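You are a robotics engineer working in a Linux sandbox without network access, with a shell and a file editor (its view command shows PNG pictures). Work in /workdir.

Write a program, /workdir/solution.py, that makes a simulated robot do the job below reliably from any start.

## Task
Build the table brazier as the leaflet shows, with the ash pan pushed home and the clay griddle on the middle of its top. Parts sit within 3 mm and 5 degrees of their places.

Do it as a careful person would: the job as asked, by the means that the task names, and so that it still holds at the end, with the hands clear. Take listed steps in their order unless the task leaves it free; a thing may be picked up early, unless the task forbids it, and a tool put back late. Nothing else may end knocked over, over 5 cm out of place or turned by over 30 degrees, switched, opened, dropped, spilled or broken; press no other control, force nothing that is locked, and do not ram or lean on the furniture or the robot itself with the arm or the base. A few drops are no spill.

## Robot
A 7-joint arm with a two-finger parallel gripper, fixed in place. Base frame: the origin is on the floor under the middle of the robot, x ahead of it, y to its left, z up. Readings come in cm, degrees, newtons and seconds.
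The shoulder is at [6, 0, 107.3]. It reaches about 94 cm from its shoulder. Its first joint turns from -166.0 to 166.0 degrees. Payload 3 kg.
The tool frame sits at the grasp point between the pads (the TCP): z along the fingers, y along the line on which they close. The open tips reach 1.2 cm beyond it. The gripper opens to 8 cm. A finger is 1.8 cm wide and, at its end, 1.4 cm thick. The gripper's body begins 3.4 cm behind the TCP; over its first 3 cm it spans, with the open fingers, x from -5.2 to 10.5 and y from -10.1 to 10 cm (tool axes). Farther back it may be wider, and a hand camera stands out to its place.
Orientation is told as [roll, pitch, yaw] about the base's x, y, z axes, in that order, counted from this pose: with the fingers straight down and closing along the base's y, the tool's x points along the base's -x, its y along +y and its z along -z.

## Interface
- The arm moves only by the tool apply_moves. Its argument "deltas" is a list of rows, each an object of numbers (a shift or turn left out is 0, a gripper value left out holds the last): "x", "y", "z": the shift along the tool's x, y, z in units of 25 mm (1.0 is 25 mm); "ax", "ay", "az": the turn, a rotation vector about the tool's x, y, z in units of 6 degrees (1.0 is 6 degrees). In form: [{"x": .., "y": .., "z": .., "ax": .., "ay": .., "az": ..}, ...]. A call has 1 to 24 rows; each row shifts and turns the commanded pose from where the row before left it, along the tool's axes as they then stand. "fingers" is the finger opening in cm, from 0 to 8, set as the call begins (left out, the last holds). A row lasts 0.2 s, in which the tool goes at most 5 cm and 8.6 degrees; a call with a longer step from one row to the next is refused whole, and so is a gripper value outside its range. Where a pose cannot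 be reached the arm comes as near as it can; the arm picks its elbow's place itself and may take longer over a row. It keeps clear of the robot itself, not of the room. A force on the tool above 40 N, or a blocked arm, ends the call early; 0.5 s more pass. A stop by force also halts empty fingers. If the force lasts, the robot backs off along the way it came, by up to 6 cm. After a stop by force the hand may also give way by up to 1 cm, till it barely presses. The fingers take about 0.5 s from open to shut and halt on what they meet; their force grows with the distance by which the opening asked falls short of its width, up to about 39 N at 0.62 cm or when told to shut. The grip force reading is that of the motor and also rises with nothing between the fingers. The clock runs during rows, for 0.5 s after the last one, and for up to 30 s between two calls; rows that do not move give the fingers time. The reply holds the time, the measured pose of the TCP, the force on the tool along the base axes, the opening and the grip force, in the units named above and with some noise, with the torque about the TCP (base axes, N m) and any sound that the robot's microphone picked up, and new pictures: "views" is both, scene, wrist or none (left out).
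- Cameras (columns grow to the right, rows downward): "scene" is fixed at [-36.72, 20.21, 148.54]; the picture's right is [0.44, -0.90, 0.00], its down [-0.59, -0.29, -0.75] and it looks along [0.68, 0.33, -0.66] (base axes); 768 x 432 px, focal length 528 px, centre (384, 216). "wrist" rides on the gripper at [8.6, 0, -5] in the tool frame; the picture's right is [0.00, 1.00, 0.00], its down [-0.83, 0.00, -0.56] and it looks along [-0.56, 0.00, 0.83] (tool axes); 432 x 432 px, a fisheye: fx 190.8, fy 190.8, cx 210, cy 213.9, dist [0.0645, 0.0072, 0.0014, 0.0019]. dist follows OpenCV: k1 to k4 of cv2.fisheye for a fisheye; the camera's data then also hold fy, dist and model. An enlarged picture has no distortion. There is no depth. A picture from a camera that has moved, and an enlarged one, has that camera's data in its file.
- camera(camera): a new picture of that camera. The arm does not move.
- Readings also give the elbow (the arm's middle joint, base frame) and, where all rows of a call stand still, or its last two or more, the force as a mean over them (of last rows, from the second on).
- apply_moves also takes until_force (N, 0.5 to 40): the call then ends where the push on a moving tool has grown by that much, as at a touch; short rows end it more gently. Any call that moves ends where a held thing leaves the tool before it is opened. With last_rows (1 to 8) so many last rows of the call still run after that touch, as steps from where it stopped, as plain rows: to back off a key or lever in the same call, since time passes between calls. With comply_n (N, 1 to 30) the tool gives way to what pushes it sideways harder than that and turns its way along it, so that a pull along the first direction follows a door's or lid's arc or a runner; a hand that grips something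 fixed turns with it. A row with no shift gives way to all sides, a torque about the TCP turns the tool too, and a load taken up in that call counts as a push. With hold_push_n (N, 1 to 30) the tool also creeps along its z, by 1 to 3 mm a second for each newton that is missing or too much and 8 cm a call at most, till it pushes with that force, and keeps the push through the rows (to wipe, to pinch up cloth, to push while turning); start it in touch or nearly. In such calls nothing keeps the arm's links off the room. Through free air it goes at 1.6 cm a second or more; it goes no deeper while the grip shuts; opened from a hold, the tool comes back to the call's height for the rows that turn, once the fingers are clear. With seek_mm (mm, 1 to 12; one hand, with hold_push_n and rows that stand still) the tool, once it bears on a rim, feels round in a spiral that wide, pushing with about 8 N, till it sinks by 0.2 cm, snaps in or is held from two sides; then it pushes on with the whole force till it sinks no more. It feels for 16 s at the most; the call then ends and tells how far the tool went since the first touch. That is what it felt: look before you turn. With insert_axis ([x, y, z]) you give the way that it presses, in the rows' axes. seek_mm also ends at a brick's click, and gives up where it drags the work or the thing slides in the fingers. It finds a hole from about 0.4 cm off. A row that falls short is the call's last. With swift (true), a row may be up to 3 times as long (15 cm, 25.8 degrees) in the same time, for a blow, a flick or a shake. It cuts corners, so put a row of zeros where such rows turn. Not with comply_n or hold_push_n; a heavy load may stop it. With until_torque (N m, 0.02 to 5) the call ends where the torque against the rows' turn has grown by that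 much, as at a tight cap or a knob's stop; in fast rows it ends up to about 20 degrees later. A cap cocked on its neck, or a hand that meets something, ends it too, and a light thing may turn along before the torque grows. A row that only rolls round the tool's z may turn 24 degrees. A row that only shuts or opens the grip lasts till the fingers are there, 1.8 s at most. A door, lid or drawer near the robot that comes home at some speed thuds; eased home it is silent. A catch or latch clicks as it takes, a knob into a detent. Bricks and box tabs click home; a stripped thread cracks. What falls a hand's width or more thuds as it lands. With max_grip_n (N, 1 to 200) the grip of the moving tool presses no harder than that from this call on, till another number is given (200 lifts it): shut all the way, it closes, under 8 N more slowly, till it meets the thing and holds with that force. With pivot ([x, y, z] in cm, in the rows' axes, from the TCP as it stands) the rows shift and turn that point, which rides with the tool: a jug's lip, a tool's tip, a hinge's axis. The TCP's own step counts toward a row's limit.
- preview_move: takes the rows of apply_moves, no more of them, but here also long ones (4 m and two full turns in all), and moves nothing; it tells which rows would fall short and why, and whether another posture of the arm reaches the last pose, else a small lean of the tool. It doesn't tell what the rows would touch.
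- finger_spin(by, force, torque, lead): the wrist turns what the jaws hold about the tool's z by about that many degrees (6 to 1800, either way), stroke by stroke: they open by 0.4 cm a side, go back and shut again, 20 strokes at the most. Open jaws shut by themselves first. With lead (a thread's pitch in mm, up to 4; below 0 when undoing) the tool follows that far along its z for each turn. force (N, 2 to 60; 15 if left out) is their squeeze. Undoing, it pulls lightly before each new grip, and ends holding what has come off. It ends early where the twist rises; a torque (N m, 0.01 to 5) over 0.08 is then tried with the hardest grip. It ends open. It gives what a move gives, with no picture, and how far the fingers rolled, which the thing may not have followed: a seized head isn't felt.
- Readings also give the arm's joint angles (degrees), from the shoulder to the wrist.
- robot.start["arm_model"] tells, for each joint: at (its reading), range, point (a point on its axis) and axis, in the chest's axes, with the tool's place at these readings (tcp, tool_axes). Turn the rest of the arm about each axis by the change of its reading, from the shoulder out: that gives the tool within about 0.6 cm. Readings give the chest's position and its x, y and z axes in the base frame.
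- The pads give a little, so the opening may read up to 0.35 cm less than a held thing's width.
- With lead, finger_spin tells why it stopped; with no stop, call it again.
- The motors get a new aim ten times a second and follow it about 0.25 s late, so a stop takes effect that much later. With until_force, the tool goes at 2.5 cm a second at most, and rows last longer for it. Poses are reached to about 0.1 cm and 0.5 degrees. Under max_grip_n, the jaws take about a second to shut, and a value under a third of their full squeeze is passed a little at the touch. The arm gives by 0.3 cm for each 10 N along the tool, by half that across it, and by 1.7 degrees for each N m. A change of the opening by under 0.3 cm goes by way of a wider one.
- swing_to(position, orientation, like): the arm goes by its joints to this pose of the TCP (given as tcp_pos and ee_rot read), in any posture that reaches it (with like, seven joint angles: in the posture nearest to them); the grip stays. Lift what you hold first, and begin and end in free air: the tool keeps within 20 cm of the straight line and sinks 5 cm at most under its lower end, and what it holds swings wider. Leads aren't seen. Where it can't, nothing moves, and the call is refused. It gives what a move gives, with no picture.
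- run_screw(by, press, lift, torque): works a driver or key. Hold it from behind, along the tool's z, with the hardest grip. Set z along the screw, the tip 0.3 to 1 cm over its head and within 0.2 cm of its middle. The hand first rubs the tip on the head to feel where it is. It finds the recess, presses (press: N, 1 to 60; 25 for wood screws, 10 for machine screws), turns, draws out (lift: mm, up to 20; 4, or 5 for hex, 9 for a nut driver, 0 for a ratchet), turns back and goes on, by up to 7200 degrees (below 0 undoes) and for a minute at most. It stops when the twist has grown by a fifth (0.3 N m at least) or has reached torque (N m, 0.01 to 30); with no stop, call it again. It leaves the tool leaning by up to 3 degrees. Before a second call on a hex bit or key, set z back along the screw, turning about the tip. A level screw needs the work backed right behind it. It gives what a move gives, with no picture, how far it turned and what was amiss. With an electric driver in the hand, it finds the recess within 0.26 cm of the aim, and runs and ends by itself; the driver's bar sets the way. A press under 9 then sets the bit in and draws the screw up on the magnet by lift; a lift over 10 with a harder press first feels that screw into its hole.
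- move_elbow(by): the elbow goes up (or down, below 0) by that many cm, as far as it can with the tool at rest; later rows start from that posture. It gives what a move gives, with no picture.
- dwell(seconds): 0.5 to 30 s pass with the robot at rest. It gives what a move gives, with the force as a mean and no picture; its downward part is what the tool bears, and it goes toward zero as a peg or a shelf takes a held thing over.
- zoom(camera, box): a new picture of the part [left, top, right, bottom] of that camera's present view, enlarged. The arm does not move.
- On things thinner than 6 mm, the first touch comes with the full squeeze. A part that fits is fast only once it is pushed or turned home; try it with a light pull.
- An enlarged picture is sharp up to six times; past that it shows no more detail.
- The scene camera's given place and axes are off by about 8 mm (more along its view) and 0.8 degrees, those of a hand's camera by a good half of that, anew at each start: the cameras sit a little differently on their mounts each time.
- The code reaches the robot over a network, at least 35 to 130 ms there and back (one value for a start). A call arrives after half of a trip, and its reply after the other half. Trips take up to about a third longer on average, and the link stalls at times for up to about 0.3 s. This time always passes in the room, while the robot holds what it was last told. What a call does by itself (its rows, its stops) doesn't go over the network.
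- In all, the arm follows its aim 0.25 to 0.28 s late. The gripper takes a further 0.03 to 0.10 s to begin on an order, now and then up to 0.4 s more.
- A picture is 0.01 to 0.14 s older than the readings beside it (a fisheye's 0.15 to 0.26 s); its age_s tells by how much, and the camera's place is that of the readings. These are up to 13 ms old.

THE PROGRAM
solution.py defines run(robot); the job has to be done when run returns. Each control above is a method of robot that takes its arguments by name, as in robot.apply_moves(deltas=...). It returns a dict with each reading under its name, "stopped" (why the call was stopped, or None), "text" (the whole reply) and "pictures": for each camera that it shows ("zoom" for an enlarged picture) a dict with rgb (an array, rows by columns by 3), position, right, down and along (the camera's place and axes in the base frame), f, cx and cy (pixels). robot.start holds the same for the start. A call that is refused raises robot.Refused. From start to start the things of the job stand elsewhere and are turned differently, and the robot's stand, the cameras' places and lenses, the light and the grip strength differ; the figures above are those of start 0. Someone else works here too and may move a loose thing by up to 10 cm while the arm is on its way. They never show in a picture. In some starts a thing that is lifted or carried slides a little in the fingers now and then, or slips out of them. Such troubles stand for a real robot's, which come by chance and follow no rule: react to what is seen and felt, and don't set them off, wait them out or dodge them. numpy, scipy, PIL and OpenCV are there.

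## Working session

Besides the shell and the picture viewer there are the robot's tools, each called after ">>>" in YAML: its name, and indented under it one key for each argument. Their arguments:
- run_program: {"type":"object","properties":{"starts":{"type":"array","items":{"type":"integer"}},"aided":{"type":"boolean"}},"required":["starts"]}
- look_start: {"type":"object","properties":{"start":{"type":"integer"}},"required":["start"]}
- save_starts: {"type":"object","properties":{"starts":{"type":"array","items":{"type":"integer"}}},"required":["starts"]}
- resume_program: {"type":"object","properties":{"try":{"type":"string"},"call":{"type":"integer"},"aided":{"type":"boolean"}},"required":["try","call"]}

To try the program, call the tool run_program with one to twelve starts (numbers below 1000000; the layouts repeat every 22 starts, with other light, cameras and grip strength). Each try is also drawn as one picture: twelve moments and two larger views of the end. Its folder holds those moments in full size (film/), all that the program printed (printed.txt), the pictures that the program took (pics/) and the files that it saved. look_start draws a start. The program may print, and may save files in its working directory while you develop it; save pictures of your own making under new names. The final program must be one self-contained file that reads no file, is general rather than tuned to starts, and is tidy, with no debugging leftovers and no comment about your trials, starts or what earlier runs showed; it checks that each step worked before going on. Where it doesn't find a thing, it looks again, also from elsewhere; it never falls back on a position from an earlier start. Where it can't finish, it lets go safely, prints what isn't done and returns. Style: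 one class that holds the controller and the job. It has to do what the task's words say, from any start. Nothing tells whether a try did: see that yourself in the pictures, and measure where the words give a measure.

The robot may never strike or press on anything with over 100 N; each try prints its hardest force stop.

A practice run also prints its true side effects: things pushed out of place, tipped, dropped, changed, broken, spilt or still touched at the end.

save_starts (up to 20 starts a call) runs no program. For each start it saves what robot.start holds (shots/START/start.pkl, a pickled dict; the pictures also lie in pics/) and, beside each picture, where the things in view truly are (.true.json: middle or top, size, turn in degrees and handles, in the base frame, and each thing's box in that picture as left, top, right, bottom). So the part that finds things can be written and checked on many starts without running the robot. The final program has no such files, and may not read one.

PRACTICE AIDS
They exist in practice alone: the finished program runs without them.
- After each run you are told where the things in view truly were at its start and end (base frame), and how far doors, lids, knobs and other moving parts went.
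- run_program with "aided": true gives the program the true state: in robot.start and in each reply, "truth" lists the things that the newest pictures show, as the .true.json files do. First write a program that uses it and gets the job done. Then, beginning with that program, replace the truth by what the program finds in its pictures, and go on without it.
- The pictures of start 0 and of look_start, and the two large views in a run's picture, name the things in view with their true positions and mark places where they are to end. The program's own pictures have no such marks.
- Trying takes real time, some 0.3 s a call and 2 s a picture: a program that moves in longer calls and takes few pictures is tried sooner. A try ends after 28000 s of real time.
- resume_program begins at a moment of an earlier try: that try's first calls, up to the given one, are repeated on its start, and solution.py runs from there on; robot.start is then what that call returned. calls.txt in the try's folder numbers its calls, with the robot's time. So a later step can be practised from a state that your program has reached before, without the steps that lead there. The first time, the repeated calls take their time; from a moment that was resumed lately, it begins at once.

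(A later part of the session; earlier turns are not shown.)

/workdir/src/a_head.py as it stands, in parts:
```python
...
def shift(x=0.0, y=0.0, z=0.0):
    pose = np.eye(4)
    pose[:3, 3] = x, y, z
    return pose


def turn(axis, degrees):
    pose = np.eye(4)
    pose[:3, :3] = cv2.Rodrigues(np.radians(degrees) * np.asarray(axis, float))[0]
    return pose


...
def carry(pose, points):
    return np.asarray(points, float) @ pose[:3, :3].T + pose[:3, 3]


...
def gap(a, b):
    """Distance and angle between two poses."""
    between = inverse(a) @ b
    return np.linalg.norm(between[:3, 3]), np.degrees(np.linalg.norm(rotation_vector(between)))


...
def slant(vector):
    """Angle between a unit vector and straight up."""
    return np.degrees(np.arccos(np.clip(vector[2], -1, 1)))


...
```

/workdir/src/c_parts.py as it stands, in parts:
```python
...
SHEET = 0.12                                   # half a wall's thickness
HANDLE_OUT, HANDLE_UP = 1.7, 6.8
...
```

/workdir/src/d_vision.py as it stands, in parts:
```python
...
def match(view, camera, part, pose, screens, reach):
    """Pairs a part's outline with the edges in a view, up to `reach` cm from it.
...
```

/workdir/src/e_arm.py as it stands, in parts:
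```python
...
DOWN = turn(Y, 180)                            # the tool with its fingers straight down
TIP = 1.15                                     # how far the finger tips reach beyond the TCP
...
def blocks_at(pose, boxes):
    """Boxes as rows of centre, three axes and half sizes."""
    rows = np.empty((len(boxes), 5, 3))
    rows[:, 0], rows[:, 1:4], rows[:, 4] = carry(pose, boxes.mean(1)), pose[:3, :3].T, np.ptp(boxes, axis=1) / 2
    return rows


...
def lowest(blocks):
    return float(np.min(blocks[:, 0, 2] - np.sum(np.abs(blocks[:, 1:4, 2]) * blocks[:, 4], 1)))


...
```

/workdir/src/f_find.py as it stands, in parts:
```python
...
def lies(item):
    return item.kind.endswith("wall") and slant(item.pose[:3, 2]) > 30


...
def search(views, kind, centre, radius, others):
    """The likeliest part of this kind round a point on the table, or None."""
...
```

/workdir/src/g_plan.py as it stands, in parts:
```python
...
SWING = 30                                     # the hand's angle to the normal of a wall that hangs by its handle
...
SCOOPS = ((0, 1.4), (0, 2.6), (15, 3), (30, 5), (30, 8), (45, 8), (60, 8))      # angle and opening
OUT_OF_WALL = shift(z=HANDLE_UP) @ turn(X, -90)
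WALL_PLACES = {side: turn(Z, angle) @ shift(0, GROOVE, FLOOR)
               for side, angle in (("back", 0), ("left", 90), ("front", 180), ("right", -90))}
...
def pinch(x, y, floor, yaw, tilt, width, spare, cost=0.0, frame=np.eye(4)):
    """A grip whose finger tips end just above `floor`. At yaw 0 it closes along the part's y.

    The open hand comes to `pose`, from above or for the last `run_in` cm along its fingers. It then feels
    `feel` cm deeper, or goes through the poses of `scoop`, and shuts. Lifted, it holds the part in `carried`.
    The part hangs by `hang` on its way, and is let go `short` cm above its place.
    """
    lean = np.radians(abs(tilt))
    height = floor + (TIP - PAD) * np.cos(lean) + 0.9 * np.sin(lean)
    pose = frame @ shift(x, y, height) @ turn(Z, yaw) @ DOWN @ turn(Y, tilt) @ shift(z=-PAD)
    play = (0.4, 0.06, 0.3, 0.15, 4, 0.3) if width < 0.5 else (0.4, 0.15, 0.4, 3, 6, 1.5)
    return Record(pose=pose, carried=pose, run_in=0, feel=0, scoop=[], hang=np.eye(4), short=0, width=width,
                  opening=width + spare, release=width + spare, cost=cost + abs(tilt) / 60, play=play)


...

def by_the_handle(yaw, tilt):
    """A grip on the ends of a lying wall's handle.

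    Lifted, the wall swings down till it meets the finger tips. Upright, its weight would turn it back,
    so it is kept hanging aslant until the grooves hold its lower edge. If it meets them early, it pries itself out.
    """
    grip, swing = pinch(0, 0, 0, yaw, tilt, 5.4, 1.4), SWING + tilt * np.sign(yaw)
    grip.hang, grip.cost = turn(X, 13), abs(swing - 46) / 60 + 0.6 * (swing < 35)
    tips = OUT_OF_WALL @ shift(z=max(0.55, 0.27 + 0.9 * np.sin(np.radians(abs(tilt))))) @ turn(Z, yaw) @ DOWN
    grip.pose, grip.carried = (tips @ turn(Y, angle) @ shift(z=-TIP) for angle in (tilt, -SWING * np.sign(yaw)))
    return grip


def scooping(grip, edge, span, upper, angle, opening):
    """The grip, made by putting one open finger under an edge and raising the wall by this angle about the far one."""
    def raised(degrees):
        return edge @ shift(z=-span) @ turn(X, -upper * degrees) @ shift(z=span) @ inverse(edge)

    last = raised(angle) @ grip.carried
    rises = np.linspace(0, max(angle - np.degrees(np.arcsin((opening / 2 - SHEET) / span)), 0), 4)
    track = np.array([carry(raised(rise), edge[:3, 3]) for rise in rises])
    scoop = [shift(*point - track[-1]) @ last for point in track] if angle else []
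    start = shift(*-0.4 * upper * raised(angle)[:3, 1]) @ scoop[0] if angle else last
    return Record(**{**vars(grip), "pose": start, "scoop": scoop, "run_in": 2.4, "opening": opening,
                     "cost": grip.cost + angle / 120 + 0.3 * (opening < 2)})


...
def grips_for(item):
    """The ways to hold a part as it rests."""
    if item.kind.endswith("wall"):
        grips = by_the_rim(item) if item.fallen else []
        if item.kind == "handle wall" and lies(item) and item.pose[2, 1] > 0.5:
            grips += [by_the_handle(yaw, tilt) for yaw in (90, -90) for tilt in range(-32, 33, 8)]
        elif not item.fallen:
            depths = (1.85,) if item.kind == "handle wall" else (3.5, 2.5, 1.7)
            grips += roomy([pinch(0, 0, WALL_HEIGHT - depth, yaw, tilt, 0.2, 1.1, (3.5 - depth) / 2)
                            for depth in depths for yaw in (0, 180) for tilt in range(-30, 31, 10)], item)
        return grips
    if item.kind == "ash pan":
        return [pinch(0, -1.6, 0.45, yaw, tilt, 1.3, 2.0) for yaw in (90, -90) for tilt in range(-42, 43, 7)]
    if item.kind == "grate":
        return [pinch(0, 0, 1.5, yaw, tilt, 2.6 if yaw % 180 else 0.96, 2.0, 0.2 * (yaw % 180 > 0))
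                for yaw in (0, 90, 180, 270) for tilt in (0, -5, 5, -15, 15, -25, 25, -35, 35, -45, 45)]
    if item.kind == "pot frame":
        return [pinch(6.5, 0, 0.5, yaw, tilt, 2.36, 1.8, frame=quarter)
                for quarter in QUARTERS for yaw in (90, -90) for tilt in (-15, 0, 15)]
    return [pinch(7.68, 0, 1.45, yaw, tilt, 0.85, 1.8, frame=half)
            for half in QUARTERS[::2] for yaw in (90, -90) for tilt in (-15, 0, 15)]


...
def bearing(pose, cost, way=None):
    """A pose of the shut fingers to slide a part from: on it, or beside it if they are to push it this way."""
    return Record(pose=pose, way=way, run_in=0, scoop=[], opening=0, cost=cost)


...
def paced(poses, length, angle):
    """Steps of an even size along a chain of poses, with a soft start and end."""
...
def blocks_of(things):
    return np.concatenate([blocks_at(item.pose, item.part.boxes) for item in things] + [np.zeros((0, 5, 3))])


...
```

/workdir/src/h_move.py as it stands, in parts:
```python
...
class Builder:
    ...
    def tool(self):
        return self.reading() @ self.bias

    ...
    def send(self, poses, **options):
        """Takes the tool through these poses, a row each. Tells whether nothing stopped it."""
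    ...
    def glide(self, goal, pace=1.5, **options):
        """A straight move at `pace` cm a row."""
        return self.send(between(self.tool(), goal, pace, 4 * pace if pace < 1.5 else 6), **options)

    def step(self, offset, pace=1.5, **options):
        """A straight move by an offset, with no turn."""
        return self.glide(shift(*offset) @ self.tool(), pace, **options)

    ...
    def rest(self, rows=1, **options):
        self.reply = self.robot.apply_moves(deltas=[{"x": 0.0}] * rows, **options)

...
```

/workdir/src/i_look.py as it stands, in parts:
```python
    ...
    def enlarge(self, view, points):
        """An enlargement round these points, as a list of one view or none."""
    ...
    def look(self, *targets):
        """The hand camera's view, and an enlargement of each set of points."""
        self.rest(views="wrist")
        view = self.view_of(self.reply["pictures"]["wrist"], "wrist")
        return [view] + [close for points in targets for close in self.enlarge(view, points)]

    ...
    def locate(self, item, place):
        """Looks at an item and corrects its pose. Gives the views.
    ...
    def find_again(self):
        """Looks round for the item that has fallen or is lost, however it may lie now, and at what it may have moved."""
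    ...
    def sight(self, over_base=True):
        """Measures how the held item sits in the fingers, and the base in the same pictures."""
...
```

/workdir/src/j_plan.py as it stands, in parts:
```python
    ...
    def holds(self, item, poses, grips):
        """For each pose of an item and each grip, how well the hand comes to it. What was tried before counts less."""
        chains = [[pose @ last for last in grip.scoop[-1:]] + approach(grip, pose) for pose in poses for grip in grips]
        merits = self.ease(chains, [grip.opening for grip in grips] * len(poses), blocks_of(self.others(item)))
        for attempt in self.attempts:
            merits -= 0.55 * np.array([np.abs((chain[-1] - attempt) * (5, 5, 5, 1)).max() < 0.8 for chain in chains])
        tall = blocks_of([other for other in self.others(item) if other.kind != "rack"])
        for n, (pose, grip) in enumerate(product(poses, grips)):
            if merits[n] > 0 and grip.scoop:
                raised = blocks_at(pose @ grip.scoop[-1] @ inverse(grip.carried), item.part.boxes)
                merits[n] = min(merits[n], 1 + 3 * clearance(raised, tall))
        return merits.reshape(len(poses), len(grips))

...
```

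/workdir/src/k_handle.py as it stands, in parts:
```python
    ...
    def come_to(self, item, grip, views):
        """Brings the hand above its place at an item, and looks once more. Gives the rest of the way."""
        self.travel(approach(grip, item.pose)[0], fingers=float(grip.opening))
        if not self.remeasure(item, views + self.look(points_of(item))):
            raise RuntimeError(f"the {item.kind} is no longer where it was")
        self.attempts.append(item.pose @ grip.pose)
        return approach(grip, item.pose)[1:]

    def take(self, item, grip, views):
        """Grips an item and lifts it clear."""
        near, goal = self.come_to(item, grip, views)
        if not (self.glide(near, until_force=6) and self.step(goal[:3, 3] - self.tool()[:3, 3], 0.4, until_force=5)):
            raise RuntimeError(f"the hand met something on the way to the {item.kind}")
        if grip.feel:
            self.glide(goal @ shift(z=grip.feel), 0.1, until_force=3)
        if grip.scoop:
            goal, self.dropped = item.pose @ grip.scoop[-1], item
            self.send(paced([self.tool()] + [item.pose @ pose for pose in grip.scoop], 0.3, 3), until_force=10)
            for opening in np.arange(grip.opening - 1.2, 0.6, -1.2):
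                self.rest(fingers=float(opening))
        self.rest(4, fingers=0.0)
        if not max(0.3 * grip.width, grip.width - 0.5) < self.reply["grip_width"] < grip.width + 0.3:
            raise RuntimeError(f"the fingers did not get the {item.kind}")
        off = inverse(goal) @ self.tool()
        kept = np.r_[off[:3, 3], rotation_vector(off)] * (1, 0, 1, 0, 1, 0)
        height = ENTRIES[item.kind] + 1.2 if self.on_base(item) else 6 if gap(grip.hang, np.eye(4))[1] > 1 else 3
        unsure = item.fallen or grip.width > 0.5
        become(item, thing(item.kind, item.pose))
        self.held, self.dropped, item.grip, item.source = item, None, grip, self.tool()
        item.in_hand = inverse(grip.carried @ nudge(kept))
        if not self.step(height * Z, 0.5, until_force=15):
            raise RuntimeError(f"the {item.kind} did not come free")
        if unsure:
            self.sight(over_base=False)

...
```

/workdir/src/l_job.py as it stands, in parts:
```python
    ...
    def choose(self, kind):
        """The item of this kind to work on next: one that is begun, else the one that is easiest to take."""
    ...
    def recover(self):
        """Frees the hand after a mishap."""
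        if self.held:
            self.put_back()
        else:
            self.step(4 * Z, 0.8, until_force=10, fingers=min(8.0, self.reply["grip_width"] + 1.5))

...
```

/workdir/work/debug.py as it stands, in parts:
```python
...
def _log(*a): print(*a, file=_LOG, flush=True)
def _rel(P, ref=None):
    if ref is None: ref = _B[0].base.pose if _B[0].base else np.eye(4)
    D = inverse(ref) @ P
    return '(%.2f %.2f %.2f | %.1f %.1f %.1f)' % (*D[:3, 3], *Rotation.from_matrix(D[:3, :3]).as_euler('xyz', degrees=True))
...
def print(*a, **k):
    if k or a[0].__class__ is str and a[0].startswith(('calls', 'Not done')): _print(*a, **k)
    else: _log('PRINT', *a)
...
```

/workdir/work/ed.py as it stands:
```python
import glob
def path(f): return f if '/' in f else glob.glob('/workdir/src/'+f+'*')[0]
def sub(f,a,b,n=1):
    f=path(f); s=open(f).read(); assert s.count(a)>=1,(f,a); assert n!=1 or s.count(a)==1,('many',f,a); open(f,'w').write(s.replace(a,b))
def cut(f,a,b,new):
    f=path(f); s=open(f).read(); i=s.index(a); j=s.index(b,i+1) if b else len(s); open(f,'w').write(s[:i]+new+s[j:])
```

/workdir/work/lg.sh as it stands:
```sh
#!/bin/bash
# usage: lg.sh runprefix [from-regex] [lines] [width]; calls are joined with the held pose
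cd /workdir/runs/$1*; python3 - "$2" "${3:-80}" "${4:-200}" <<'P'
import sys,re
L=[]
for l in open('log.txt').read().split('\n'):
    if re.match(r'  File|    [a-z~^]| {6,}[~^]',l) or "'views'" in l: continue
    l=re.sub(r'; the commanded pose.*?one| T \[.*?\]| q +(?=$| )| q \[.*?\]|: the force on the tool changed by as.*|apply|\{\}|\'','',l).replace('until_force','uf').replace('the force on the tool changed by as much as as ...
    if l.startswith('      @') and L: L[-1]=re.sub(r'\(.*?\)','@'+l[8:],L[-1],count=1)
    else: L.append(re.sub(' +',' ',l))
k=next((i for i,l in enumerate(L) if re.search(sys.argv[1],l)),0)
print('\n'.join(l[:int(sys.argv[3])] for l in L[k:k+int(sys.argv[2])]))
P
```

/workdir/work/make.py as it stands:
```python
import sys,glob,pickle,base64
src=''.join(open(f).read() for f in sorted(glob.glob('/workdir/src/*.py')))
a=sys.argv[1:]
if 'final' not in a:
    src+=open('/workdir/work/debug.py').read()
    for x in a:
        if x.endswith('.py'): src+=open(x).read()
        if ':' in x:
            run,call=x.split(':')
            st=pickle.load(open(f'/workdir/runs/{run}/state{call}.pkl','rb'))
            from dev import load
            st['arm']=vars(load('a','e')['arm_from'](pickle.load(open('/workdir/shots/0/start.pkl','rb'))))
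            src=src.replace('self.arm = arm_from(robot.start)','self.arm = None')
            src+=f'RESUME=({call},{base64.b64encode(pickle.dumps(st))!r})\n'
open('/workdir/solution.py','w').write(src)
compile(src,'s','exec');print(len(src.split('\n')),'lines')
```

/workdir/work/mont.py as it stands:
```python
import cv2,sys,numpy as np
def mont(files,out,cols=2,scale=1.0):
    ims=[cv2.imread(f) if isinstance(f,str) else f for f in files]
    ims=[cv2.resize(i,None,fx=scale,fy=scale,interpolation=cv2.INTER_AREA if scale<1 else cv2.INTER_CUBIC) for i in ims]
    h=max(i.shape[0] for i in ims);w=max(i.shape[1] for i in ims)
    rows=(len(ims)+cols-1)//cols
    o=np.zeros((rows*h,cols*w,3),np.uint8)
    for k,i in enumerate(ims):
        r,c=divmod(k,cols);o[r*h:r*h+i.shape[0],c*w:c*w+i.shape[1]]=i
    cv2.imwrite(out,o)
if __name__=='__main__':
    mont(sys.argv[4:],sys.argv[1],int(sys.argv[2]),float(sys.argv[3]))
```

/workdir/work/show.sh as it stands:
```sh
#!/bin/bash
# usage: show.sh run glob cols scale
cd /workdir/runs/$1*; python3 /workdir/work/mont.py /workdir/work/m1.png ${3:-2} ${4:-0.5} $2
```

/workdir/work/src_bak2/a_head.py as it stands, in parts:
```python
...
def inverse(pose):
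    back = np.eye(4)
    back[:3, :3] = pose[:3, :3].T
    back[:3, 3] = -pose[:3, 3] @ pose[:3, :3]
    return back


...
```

```bash
cd /workdir/work; cat > xhand.py <<'P'
class _Stop(BaseException): pass
VARIANTS = [(16, 0.55), (32, 0.75), (16, 0.55), (32, 0.6), (0, 0.3), (16, 0.4), (24, 0.5), (-16, 0.4), (0, 0.55)]
def _variant(yaw, tilt, tip):
    g = by_the_handle(yaw, tilt * np.sign(yaw))
    tips = OUT_OF_WALL @ shift(z=tip) @ turn(Z, yaw) @ DOWN
    g.pose = tips @ turn(Y, tilt * np.sign(yaw)) @ shift(z=-TIP)
    return g
def _close(b, it, label):
    r = b.look()
    pts = carry(it.pose, [(x, y, z) for x in (-3, 3) for y in (0, 2) for z in (6, 8)])
    v = b.enlarge(r[0], pts)
    if v: cv2.imwrite('h_%s.jpg' % label, np.clip(v[0].rgb[..., ::-1], 0, 255).astype(np.uint8))
def EXPERIMENT(b):
    place = WALL_PLACES['left']
    for n, (tilt, tip) in enumerate(VARIANTS):
        try:
            if b.dropped: b.find_again()
            it = b.choose('handle wall')
            views = b.locate(it, place)
            if not (lies(it) and it.pose[2, 1] > 0.5): _log('NOT LYING'); return
            gs = [_variant(yaw, tilt, tip) for yaw in (90, -90)]
            b.attempts = []
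            m = b.holds(it, [it.pose], gs)[0]
            _log('VARIANT', n, tilt, tip, m.round(1))
            if m.max() < -0.1: continue
            g = gs[int(np.argmax(m))]
            near, goal = b.come_to(it, g, views)
            b.glide(near, until_force=6); b.step(goal[:3, 3] - b.tool()[:3, 3], 0.4, until_force=5)
            b.step(goal[:3, 3] - b.tool()[:3, 3], 0.4, until_force=5)
            _log('AT', _rel(inverse(it.pose @ g.pose) @ b.tool(), np.eye(4)))
            b.rest(4, fingers=0.0)
            src = b.tool()
            it.grip, it.source = g, src
            it.in_hand = inverse(src) @ it.pose; p0 = it.pose
            b.held = it
            for k in range(6):
                b.step(1.0 * Z, 0.5)
                if k >= 2: _close(b, it, '%d_%d' % (n, k))
            it.in_hand = inverse(g.carried)
            b.sight(over_base=False)
            b.rest(15)
            b.sight(over_base=False)
            b.glide(shift(z=1.5) @ src, 0.5)
            b.held = None
            b.rest(3, fingers=6.8); b.step(5 * Z)
            it.pose = p0
        except RuntimeError as e:
            _log('PRINT', e); b.recover()
P
python3 make.py 041_start400:77 xhand.py
```

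```text
2159 lines
```

>>> resume_program:
  try: "041_start400"
  call: 77
  aided: true

```text
start 400: the program ran to its end; ended at 406 s after 149 calls; force stops 0; side effects: none; picture: runs/042_start400/film.png
truly, at the start (base frame, cm): pierced wall middle [43.0, 37.2, 79.3], turned 0.0 degrees; handle wall middle [31.1, 58.2, 75.5], turned -168.0 degrees; handle wall middle [42.8, 29.0, 75.8], turned 38.0 degrees; draught wall middle [43.0, 33.9, 79.3], turned 0.0 degrees; ash pan middle [58.5, 41.1, 75.7], turned 0.0 degrees; fire grate middle [56.0, 58.0, 75.5], turned 0.0 degrees; pot frame middle [1.0, 57.5, 75.0], turned 0.0 degrees; clay griddle middle [3.0, 39.0, 75.5], turned 20.0 degrees; wall rack middle [43.0, 40.0, 75.1], turned 0.0 degrees; brazier base middle [23.5, 44.1, 79.9], turned 0.0 degrees
truly, at the end (base frame, cm): pierced wall middle [23.6, 52.0, 80.3], turned 0.0 degrees; handle wall middle [31.1, 58.2, 75.5], turned -168.0 degrees; handle wall middle [45.6, 28.1, 75.6], turned 46.0 degrees; draught wall middle [43.7, 34.6, 79.3], turned 2.0 degrees; ash pan middle [58.5, 41.1, 75.7], turned 0.0 degrees; fire grate middle [56.0, 58.0, 75.5], turned 0.0 degrees; pot frame middle [1.0, 57.5, 75.0], turned 0.0 degrees; clay griddle middle [3.0, 39.0, 75.5], turned 20.0 degrees; wall rack middle [43.1, 40.5, 75.1], turned 2.0 degrees; brazier base middle [23.5, 44.1, 79.9], turned 0.0 degrees
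calls 226 t 406.1 real 204 cpu 49
```

```bash
cd /workdir; cat > work/hl.sh <<'P'
#!/bin/bash
python3 - /workdir/runs/$1*/log.txt <<'Q'
import sys,re
o=[]
for l in open(sys.argv[1]):
    if l.startswith('VARIANT'): o.append('\n'+l.strip())
    elif l.startswith('AT '): o.append(l.strip())
    elif l.startswith('SIGHT'): o.append(re.search(r'from grip (\(.*?\))',l)[1])
    elif l.startswith(('PRINT','NOT','Traceback')) or re.match(r'\w*Error',l): o.append(l.strip()[:70])
    elif re.match(r' +#\d+ \S+ apply[34] ({}|{.fingers.: 0.0})',l): o.append('%s/%s/%s'%(re.search(r'w (\S+) (\S+)',l).groups()+(re.search(r'F \[.*?, .*?, (.*?)\]',l)[1][:4],)))
print(' '.join(o))
Q
P
chmod +x work/hl.sh; work/hl.sh 042; work/show.sh 042_start400 'h_[01]_*.jpg' 4 0.7
```

```text
1.48/0.0/-1.1 
VARIANT 0 16 0.55 [ 1.3 -1.5] AT (0.07 -0.03 0.00 | 0.0 0.0 -0.2) 5.22/22.0/0.05 5.22/22.3/-0.5 5.22/21.9/-2.5 (-0.22 -0.07 0.23 | -0.4 11.6 -0.5) (-0.26 -0.08 0.27 | -0.6 11.7 -0.7) 6.79/0.1/0.2 
VARIANT 1 32 0.75 [-1.2 -2.1] 
VARIANT 2 16 0.55 [ 1.  -1.5] AT (0.04 0.07 -0.00 | -0.1 0.3 0.1) 5.26/21.2/0.07 5.22/21.7/-2.0 5.22/21.7/-1.0 5.23/21.7/-2.2 5.23/21.6/-2.5 (-0.12 -0.06 0.11 | 0.1 6.2 0.1) (-0.14 -0.06 0.13 | 0.0 6.3 0.1) 6.82/0.0/0.6 
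VARIANT 3 32 0.6 [-1.2 -2.3] 
VARIANT 4 0 0.3 [1.5 0.4] AT (0.07 0.00 -0.05 | 0.0 -0.1 -0.1) 5.33/22.0/0.21 5.2/20.5/-2.8 PRINT the handle wall slipped out of the fingers 
VARIANT 5 16 0.4 [-0.3 -1.2] 
VARIANT 6 24 0.5 [-0.8 -1.9] 
VARIANT 7 -16 0.4 [1.5 1.5] AT (-0.18 -0.03 0.01 | -0.1 0.0 0.0) 5.27/22.2/0.14 5.27/21.5/-1.2 5.23/21.6/-2.7 5.07/21.9/-1.0 5.07/21.5/-2.5 0.0/13.4/-0.1 PRINT the handle wall slipped out of the fingers 1.5/0.2/-0.4 
VARIANT 8 0 0.55 [1.3 1.3] AT (-0.04 0.01 -0.02 | -0.2 -0.1 0.1) 5.24/21.5/-0.0 5.24/21.9/-0.9 PRINT the handle wall slipped out of the fingers
```

View /workdir/work/m1.png

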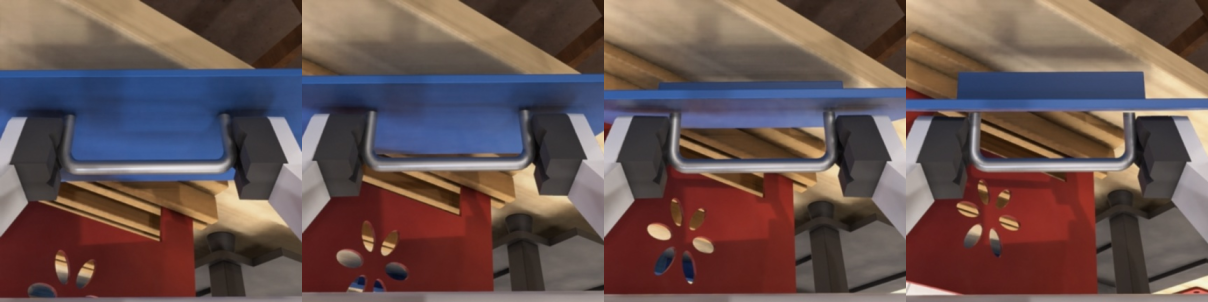

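```bash
cd /workdir; ls runs/042_start400/h_* | tr '\n' ' ' | sed 's/runs.042_start400.//g'; python3 - <<'P'
import cv2,numpy as np
fs=['h_2_2','h_2_5','h_7_2','h_7_4']
ims=[cv2.imread('/workdir/runs/042_start400/%s.jpg'%f) for f in fs]
ims=[cv2.resize(i[90:340],None,fx=1.8,fy=1.8,interpolation=cv2.INTER_CUBIC) for i in ims if i is not None]
cv2.imwrite('work/m1.png',np.vstack([np.hstack(ims[:2]),np.hstack((ims[2:]*2)[:2])]))
P
```

```text
h_0_2.jpg h_0_3.jpg h_0_4.jpg h_0_5.jpg h_2_2.jpg h_2_3.jpg h_2_4.jpg h_2_5.jpg h_4_2.jpg h_4_3.jpg h_4_4.jpg h_7_2.jpg h_7_3.jpg h_8_2.jpg h_8_3.jpg [ WARN:0@0.011] global loadsave.cpp:275 findDecoder imread_('/workdir/runs/042_start400/h_7_4.jpg'): can't open/read file: check file path/integrity
```

View /workdir/work/m1.png

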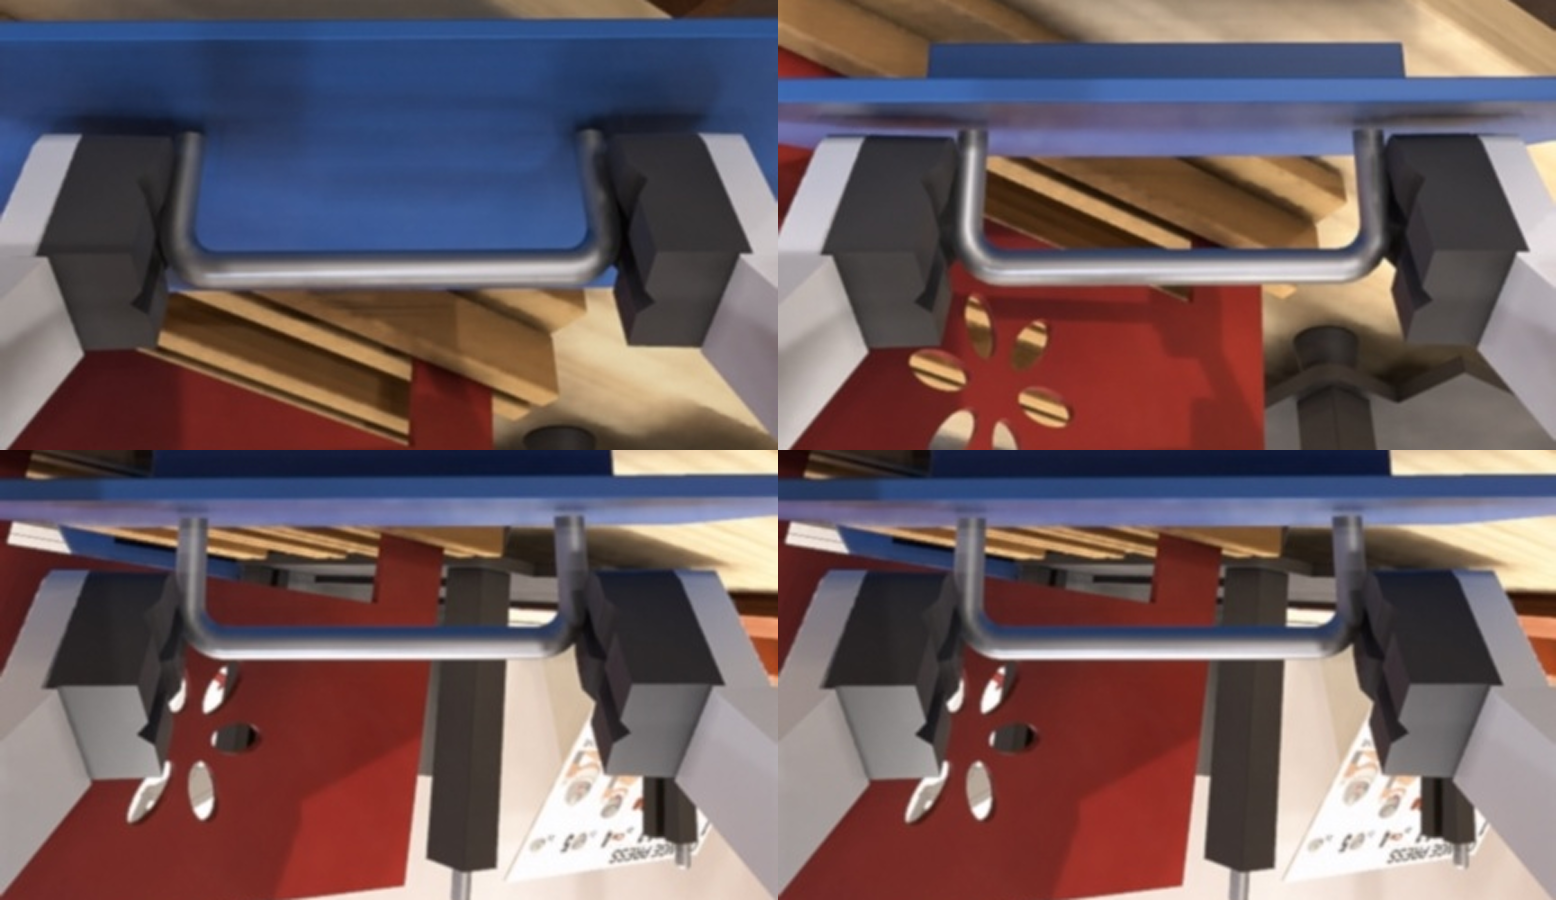

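```bash
cd /workdir/work; cp -r ../src src_bak7; python3 - <<'P'
from ed import *
cut('g','def by_the_handle','def scooping','''def by_the_handle(item, yaw, tilt, steep, off=0.35, air=0.15):
    """A grip on the ends of a lying wall's handle, near the corner of the pads, where the wall can swing past the tips.

    Lifted, it swings down, and the hand turns along with it for the last part, till the wall is this steep.
    Upright, its weight would turn it back, so it is kept hanging aslant until the grooves hold its lower edge.
    """
    def swung(degrees):
        return shift(0, 0.85, HANDLE_UP) @ turn(X, -degrees) @ shift(0, -0.85, -HANDLE_UP)

    def sunk(degrees):
        return lowest(blocks_of([item])) - lowest(blocks_at(item.pose @ swung(degrees), item.part.boxes))

    grip, lean = pinch(0, 0, 0, yaw, 0, 5.4, 1.4), np.radians(tilt)
    tips = shift(0, SHEET + air + 0.9 * abs(np.sin(lean)), HANDLE_UP - off * np.cos(lean))
    grip.pose = tips @ turn(X, -90 - tilt) @ turn(Z, yaw) @ DOWN @ shift(z=-TIP)
    whole = max(steep - 90 + slant(item.pose[:3, 2]), 0)
    swing = min(SWING + tilt, whole)
    grip.carried, grip.hang = swung(-swing) @ grip.pose, turn(X, 13)
    grip.rise = [shift(*sunk(angle) * item.pose[2, :3]) @ swung(max(angle - swing, 0)) @ grip.pose
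                 for angle in np.linspace(0, whole, 8)[1:]]
    grip.cost = abs(tilt) / 50 + (60 - steep) / 50
    return grip


''')
sub('g','''[by_the_handle(yaw, tilt) for yaw in (90, -90) for tilt in range(-32, 33, 8)]''','''[by_the_handle(item, yaw, tilt, steep) for yaw in (90, -90) for tilt in range(-32, 33, 8) for steep in (60, 35)]''')
sub('g','''OUT_OF_WALL = shift(z=HANDLE_UP) @ turn(X, -90)
''','')
sub('g','feel=0, scoop=[], hang','feel=0, scoop=[], rise=[], hang')
sub('g','run_in=0, scoop=[], opening=0','run_in=0, scoop=[], rise=[], opening=0')
sub('j','for last in grip.scoop[-1:]]','for last in (grip.scoop + grip.rise)[-1:]]')
sub('k','''else 6 if gap(grip.hang, np.eye(4))[1] > 1 else 3
''','''else 3
        rise = [item.pose @ pose for pose in grip.rise]
''')
sub('k','''        if not self.step(height * Z, 0.5, until_force=15):
''','''        if rise and not self.send(paced([self.tool()] + rise, 0.4, 3), until_force=15) or not self.step(height * Z, 0.5, until_force=15):
''')
P
cat > xhand.py <<'P'
# tilt, steep, off, air
VARIANTS = [(0, 60, 0.35, 0.15), (0, 20, 0.35, 0.15), (0, 60, 0.0, 0.3), (-16, 60, 0.35, 0.15), (16, 60, 0.35, 0.15), (16, 30, 0.35, 0.15), (0, 60, 0.5, 0.15), (0, 20, 0.5, 0.15), (32, 60, 0.35, 0.15), (0, 60, 0.2, 0.15)]
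def EXPERIMENT(b):
    place = WALL_PLACES['left']
    for n, v in enumerate(VARIANTS):
        try:
            if b.dropped: b.find_again()
            it = b.choose('handle wall')
            views = b.locate(it, place)
            if not (lies(it) and it.pose[2, 1] > 0.5): _log('NOT LYING'); return
            gs = [by_the_handle(it, yaw, *v) for yaw in (90, -90)]
            b.attempts = []
            m = b.holds(it, [it.pose], gs)[0]
            _log('VARIANT', n, v, m.round(1))
            if m.max() < -0.1: continue
            g = gs[int(np.argmax(m))]
            if n == 0: home = it.pose
            p0 = it.pose
            b.take(it, g, views)
            top = b.tool()
            axis = it.pose[:3, 0]
            at = shift(*top[:3, 3])
            up = turn(axis, slant(it.pose[:3, 2]) - 13)
            if slant((up @ it.pose)[:3, 2]) > 20: up = inverse(up)
            b.glide(shift(z=2) @ at @ up @ inverse(at) @ top, 1.0, until_force=6)
            b.rest(15)
            b.sight(over_base=False)
            b.glide(top, 1.0)
            back = shift(*(home - p0)[:2, 3])
            b.send(paced([b.tool()] + [back @ p0 @ p for p in g.rise[::-1][:-2]], 0.5, 3), until_force=5)
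            b.held = None
            b.rest(3, fingers=6.8); b.step(5 * Z)
            it.pose = back @ p0
        except RuntimeError as e:
            _log('PRINT', e); b.recover()
P
cd ..; grep -n "^ROUND\|^TAKE\|^SLIDE\|^INSTALL" runs/038_start301/log.txt | sed -n 6,20p; work/lg.sh 038_start301 'TAKE.*open 6.8' 4 150;  grep -n "^ROUND\|^TAKE\|^SLIDE\|^INSTALL" runs/041_start408/log.txt | sed -n 6,16p; work/lg.sh 041_start408 'TAKE.*open 6.8' 4 150
```

```text
85:ROUND call 55
89:TAKE handle wall (0.00 -0.00 8.30 | 0.0 -0.0 180.0) open 1.3 scoop 0 short 0.0
114:ROUND call 76
119:INSTALL handle wall call 79 cpu 52
120:ROUND call 79
124:TAKE handle wall (-0.00 1.55 7.38 | -0.0 60.0 90.0) open 6.800000000000001 scoop 30 short 0.0
146:ROUND call 94
150:TAKE handle wall (-0.00 1.55 7.38 | -0.0 60.0 90.0) open 6.800000000000001 scoop 30 short 0.0
172:ROUND call 109
176:TAKE handle wall (-0.00 1.55 7.38 | -0.0 60.0 90.0) open 6.800000000000001 scoop 38 short 0.0
238:ROUND call 152
244:INSTALL draught wall call 156 cpu 102
245:ROUND call 156
249:TAKE draught wall (-0.00 0.00 6.65 | 0.0 -0.0 0.0) open 1.3 scoop 0 short 0.0
276:ROUND call 178
TAKE handle wall (-0.00 1.55 7.38 | -0.0 60.0 90.0) open 6.800000000000001 scoop 30 short 0.0
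 #83 t178.5 17 {fingers: 6.8} (26.62 4.44 8.37 | -0.4 -15.2 90.0) F [0.2, 0.2, 1.3] w 6.75 0.0 
REMEASURE handle wall True (26.62 11.38 2.41 | 105.1 0.0 -0.2) change (-0.01 -0.00 -0.03 | -0.5 -0.0 -0.3) err [-0. -0.1 -0.1] tilt 105/105 d012_re_ha
 #86 t181.7 3 {uf: 6} (26.59 4.41 4.69 | -0.0 -15.5 89.8) F [0.5, 0.1, -0.4] w 6.75 0.1
68:ROUND call 45
72:TAKE handle wall (0.00 -0.00 8.30 | 0.0 -0.0 180.0) open 1.3 scoop 0 short 0.0
109:ROUND call 73
114:INSTALL handle wall call 76 cpu 50
115:ROUND call 76
119:SLIDE handle wall (17.70 11.64 3.65 | -0.0 -0.0 0.0) [ 1.7 -1.   0. ] 
128:ROUND call 87
132:TAKE handle wall (-0.00 1.74 7.38 | -0.0 60.0 90.0) open 6.800000000000001 scoop 62 short 0.0
202:ROUND call 139
208:INSTALL draught wall call 143 cpu 68
209:ROUND call 143
TAKE handle wall (-0.00 1.74 7.38 | -0.0 60.0 90.0) open 6.800000000000001 scoop 62 short 0.0
 #91 t192.8 8 {fingers: 6.8} (19.22 10.25 8.57 | 0.4 17.2 -80.6) F [0.9, -0.8, -0.4] w 6.77 0.1 
REMEASURE handle wall True (20.31 4.03 2.37 | 104.5 0.0 -170.3) change (0.00 0.01 -0.00 | -0.2 -0.0 0.1) d013_re_handle_wall
 #94 t195.9 3 {uf: 6} (19.19 10.24 5.01 | 0.0 17.5 -80.5) F [0.3, 0.2, 0.1] w 6.77 0.1
```

```bash
cd /workdir/work; python3 make.py 038_start301:79 xhand.py
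```

```text
2157 lines
```

>>> resume_program:
  try: "038_start301"
  call: 79
  aided: true

```text
start 301: the program ran to its end; ended at 550 s after 174 calls; force stops 0; side effects: none; picture: runs/043_start301/film.png
truly, at the start (base frame, cm): pierced wall middle [58.3, 7.0, 79.3], turned -52.0 degrees; handle wall middle [60.9, 9.0, 79.3], turned -52.0 degrees; handle wall middle [76.1, 12.3, 75.5], turned -45.0 degrees; draught wall middle [55.7, 5.0, 79.3], turned -52.0 degrees; ash pan middle [72.2, -6.4, 75.7], turned -41.0 degrees; fire grate middle [91.9, 16.7, 75.5], turned -114.0 degrees; pot frame middle [44.9, 50.6, 75.0], turned -45.0 degrees; clay griddle middle [33.3, 35.6, 75.5], turned -25.0 degrees; hinge fork middle [15.4, 51.8, 76.8], turned -45.0 degrees; ring bracket middle [22.3, 59.2, 75.7], turned -41.0 degrees; brazier base middle [51.4, 25.2, 79.9], turned -45.0 degrees; column sleeve middle [9.5, 59.0, 77.7], turned -45.0 degrees
truly, at the end (base frame, cm): pierced wall middle [57.1, 30.8, 80.3], turned -45.0 degrees; handle wall middle [57.1, 21.3, 80.3], turned -135.0 degrees; handle wall middle [75.6, 12.6, 75.5], turned -53.0 degrees; draught wall middle [55.6, 4.9, 79.3], turned -52.0 degrees; ash pan middle [72.2, -6.4, 75.7], turned -41.0 degrees; fire grate middle [91.9, 16.7, 75.5], turned -114.0 degrees; pot frame middle [44.9, 50.6, 75.0], turned -45.0 degrees; clay griddle middle [33.3, 35.6, 75.5], turned -25.0 degrees; wall rack middle [60.5, 8.7, 75.1], turned -52.0 degrees; brazier base middle [51.4, 25.2, 79.9], turned -45.0 degrees; brazier leaflet middle [75.6, 45.2, 87.3], turned -45.0 degrees
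calls 253 t 550.0 real 269 cpu 54
```

```bash
cd /workdir; work/hl.sh 043 | sed 's/ 6\.[78][0-9]*\/[0-9.]*\/[-0-9.]*//'; work/lg.sh 043_start301 'TAKE' 14 170
```

```text
VARIANT 0 (0, 60, 0.35, 0.15) [1.3 0.4] 5.3/21.0/0.16 (-0.23 0.02 0.37 | 0.4 1.9 -0.1) (-0.30 0.00 0.42 | 0.2 2.3 -0.2) 
VARIANT 1 (0, 20, 0.35, 0.15) [1.3 0.5] 5.32/21.1/0.1 (-0.02 -0.01 1.18 | 0.4 17.9 -0.2) (-0.21 0.01 1.37 | -0.0 5.0 -0.9) PRINT the handle wall slipped out of the fingers 
VARIANT 2 (0, 60, 0.0, 0.3) [1.3 0.9] 5.32/20.8/0.29 (0.16 0.02 -0.01 | 0.6 -26.8 0.2) (0.16 0.03 -0.01 | 0.6 -26.6 0.3) 
VARIANT 3 (-16, 60, 0.35, 0.15) [-1.2 -1.8] 
VARIANT 4 (16, 60, 0.35, 0.15) [1.5 0.8] 5.22/20.9/0.03 (-0.48 0.03 0.22 | 0.6 4.0 -0.2) (-0.55 0.01 0.28 | 0.6 4.4 -0.3) 
VARIANT 5 (16, 30, 0.35, 0.15) [1.5 0.8] 5.26/20.7/-0.0 (-0.31 -0.05 0.88 | -0.4 12.5 0.5) (-0.32 -0.02 0.93 | 0.2 2.0 1.2) 
VARIANT 6 (0, 60, 0.5, 0.15) [1.3 0.9] 5.32/20.7/-0.0 (0.06 0.01 -0.11 | 0.1 -24.3 0.1) (0.06 0.02 -0.11 | 0.2 -24.2 0.1) 
VARIANT 7 (0, 20, 0.5, 0.15) [1.3 0.9] 5.28/21.3/0.24 PRINT the handle wall slipped out of the fingers 
VARIANT 8 (32, 60, 0.35, 0.15) [1.5 0.9] 5.18/20.5/0.18 (0.21 0.03 0.24 | 0.7 -6.0 -0.2) (0.20 0.03 0.24 | 0.7 -5.3 -0.2) 
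VARIANT 9 (0, 60, 0.2, 0.15) [1.2 0.9] 5.29/21.1/0.37 (0.12 0.03 0.05 | 0.2 -23.3 0.0) (0.11 0.03 0.05 | 0.2 -23.1 0.1)
TAKE handle wall (-0.00 1.52 6.78 | -0.0 60.0 90.0) open 6.800000000000001 scoop 30 short 0.0
 #84 t177.7 17 {fingers: 6.8} (26.64 4.94 8.20 | -0.6 -15.8 90.3) F [-0.5, 0.1, 0.4] w 6.76 0.2 
REMEASURE handle wall True (26.62 11.39 2.44 | 105.1 0.1 -0.2) change (-0.02 0.02 -0.05 | -0.5 0.0 -0.4) err [-0. -0.1 -0.1] tilt 105/105 d002_re_handle_wall
 #87 t180.8 3 {uf: 6} (26.55 4.81 4.48 | 0.3 -15.0 89.8) F [0.5, 0.4, 0.7] w 6.76 0.1
 #88 t182.6 6 {uf: 5} (26.62 4.96 2.26 | 0.3 -15.0 89.8) F [-0.1, -0.1, 0.3] w 6.76 0.0
 #89 t184.3 4 {fingers: 0.0} (26.55 4.89 2.25 | 0.3 -15.1 89.7) F [0.09, 0.07, 0.16] w 5.3 21.0
 #90 t188.9 20 {uf: 15} (26.65 5.44 6.61 | -0.1 30.9 89.5) F [-0.5, -0.4, -1.6] w 5.26 20.2 
 #91 t190.9 7 {uf: 15} @(26.71 7.16 3.02 | 29.2 0.0 -0.5) F [-0.3, -0.2, -2.4] w 5.25 20.8 
SIGHT handle wall base (0.00 0.00 0.00 | -0.0 0.0 0.0) item (26.75 7.01 2.53 | 27.3 -0.3 -0.2) from grip (-0.23 0.02 0.37 | 0.4 1.9 -0.1) [0.96/183] err [-0.1 -0.2 -0. ] 
 #93 t192.8 4 {uf: 6} @(26.77 6.50 2.88 | 23.8 -0.3 -0.3) F [-0.3, 0.2, -2.6] w 5.25 20.4 out of reach, approached as far as the arm can: row 2 (row 2: the arm is stretch
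 #94 t196.4 15 (26.72 5.28 10.16 | -0.1 34.3 89.5) F [-0.05, 0.08, -2.27] w 5.25 20.1 
SIGHT handle wall base (0.00 0.00 0.00 | -0.0 0.0 0.0) item (26.79 6.52 2.82 | 23.4 -0.1 -0.2) from grip (-0.30 0.00 0.42 | 0.2 2.3 -0.2) [0.90/180] err [-0. -0.2 -0.1] t
 #96 t198.2 1 @(26.73 7.00 2.44 | 26.8 -0.0 -0.1) F [0.3, -0.3, -2.5] w 5.25 20.4
 #97 t203.2 22 {uf: 5} (26.47 4.83 3.78 | -0.3 -13.2 89.8) F [-0.7, -1.5, -0.9] w 5.27 19.8 
```

```bash
cd /workdir/work; sed -i 's/^VARIANTS = .*/VARIANTS = [(0, 60, 0.15, 0.15), (8, 60, 0.15, 0.15), (16, 60, 0.0, 0.15), (24, 60, 0.15, 0.15), (32, 60, 0.0, 0.15), (0, 45, 0.15, 0.15), (16, 45, 0.15, 0.15), (32, 45, 0.15, 0.15), (-8, 60, 0.15, 0.15), (0, 60, 0.0, 0.15), (16, 60, 0.15, 0.15), (8, 60, 0.0, 0.15), (0, 60, 0.15, 0.15)]/' xhand.py; python3 make.py 038_start301:79 xhand.py
```

```text
2157 lines
```

>>> resume_program:
  try: "038_start301"
  call: 79
  aided: true

```text
start 301: the program ran to its end; ended at 682 s after 240 calls; force stops 0; side effects: none; picture: runs/044_start301/film.png
truly, at the start (base frame, cm): pierced wall middle [58.3, 7.0, 79.3], turned -52.0 degrees; handle wall middle [60.9, 9.0, 79.3], turned -52.0 degrees; handle wall middle [76.1, 12.3, 75.5], turned -45.0 degrees; draught wall middle [55.7, 5.0, 79.3], turned -52.0 degrees; ash pan middle [72.2, -6.4, 75.7], turned -41.0 degrees; fire grate middle [91.9, 16.7, 75.5], turned -114.0 degrees; pot frame middle [44.9, 50.6, 75.0], turned -45.0 degrees; clay griddle middle [33.3, 35.6, 75.5], turned -25.0 degrees; hinge fork middle [15.4, 51.8, 76.8], turned -45.0 degrees; ring bracket middle [22.3, 59.2, 75.7], turned -41.0 degrees; brazier base middle [51.4, 25.2, 79.9], turned -45.0 degrees; column sleeve middle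 [9.5, 59.0, 77.7], turned -45.0 degrees
truly, at the end (base frame, cm): pierced wall middle [57.1, 30.8, 80.3], turned -45.0 degrees; handle wall middle [57.1, 21.3, 80.3], turned -135.0 degrees; handle wall middle [75.9, 12.2, 75.5], turned -48.0 degrees; draught wall middle [55.6, 4.9, 79.3], turned -52.0 degrees; ash pan middle [72.2, -6.5, 75.7], turned -40.0 degrees; fire grate middle [91.9, 16.7, 75.5], turned -114.0 degrees; pot frame middle [44.9, 50.6, 75.0], turned -45.0 degrees; clay griddle middle [33.3, 35.6, 75.5], turned -25.0 degrees; wall rack middle [60.5, 8.7, 75.1], turned -52.0 degrees; brazier base middle [51.4, 25.2, 79.9], turned -45.0 degrees; brazier leaflet middle [75.6, 45.2, 87.3], turned -45.0 degrees
calls 319 t 682.0 real 335 cpu 54
```

```bash
cd /workdir; work/hl.sh 044 | sed 's/ 6\.[78][0-9]*\/[0-9.]*\/[-0-9.]*//'
```

```text
VARIANT 0 (0, 60, 0.15, 0.15) [1.2 0.4] 5.29/20.5/-0.0 (-0.16 0.02 0.40 | 0.1 0.3 0.2) (-0.22 -0.01 0.45 | 0.1 0.3 0.2) 
VARIANT 1 (8, 60, 0.15, 0.15) [1.4 0.4] 5.3/20.7/0.32 (-0.21 0.02 0.27 | 0.3 1.5 0.1) (-0.27 -0.01 0.32 | 0.3 1.6 0.2) 
VARIANT 2 (16, 60, 0.0, 0.15) [1.3 0.4] 5.28/21.3/0.47 (-0.17 0.03 0.13 | 0.1 -3.2 0.4) (-0.21 0.04 0.16 | 0.3 -3.3 0.6) 5.26/19.7/-1.8 
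VARIANT 3 (24, 60, 0.15, 0.15) [1.5 0.4] 5.25/21.1/0.24 (-0.28 0.02 0.17 | 0.2 1.1 0.2) (-0.34 -0.00 0.21 | 0.2 2.2 0.4) 
VARIANT 4 (32, 60, 0.0, 0.15) [1.1 0.8] 5.22/20.8/0.32 (-0.24 0.04 0.07 | 0.7 0.3 -0.5) (-0.29 0.03 0.11 | 0.7 -0.1 -0.6) 5.25/20.7/-1.3 
VARIANT 5 (0, 45, 0.15, 0.15) [1.2 0.8] 5.32/20.9/2.63 (0.23 0.04 0.00 | 0.4 -28.5 0.1) (0.23 0.03 0.01 | 0.3 -28.4 0.1) 
VARIANT 6 (16, 45, 0.15, 0.15) [1.5 0.7] 5.26/21.1/0.34 (-0.35 -0.04 0.22 | 0.0 5.0 0.2) (-0.42 -0.03 0.28 | 0.2 4.9 0.3) 
VARIANT 7 (32, 45, 0.15, 0.15) [1.5 0.8] 5.17/21.3/0.36 (-0.22 -0.01 0.37 | 0.5 9.6 0.3) (-0.22 -0.01 0.38 | 0.5 8.3 0.3) 
VARIANT 8 (-8, 60, 0.15, 0.15) [0.3 0.6] PRINT the hand met something on the way to the handle wall 
VARIANT 9 (0, 60, 0.0, 0.15) [1.2 0.7] 5.28/20.9/0.04 (0.15 0.02 0.15 | 0.1 -22.4 -0.1) (0.15 0.03 0.16 | 0.2 -22.3 -0.0) 5.28/21.0/-2.1 
VARIANT 10 (16, 60, 0.15, 0.15) [1.5 0.6] 5.3/20.7/0.29 (-0.22 0.03 0.05 | 0.1 -2.0 0.1) (-0.31 0.03 0.12 | 0.1 -2.5 0.1) 
VARIANT 11 (8, 60, 0.0, 0.15) [1.4 0.6] 5.29/20.7/1.89 (-0.13 0.03 0.26 | 0.0 -1.9 0.1) (-0.23 0.03 0.34 | 0.0 -2.0 0.2) 
VARIANT 12 (0, 60, 0.15, 0.15) [1.2 0.6] 5.29/21.6/0.1 (0.17 0.04 0.01 | 0.3 -28.2 -0.5) (0.16 0.03 0.01 | 0.2 -27.9 -0.6)
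```

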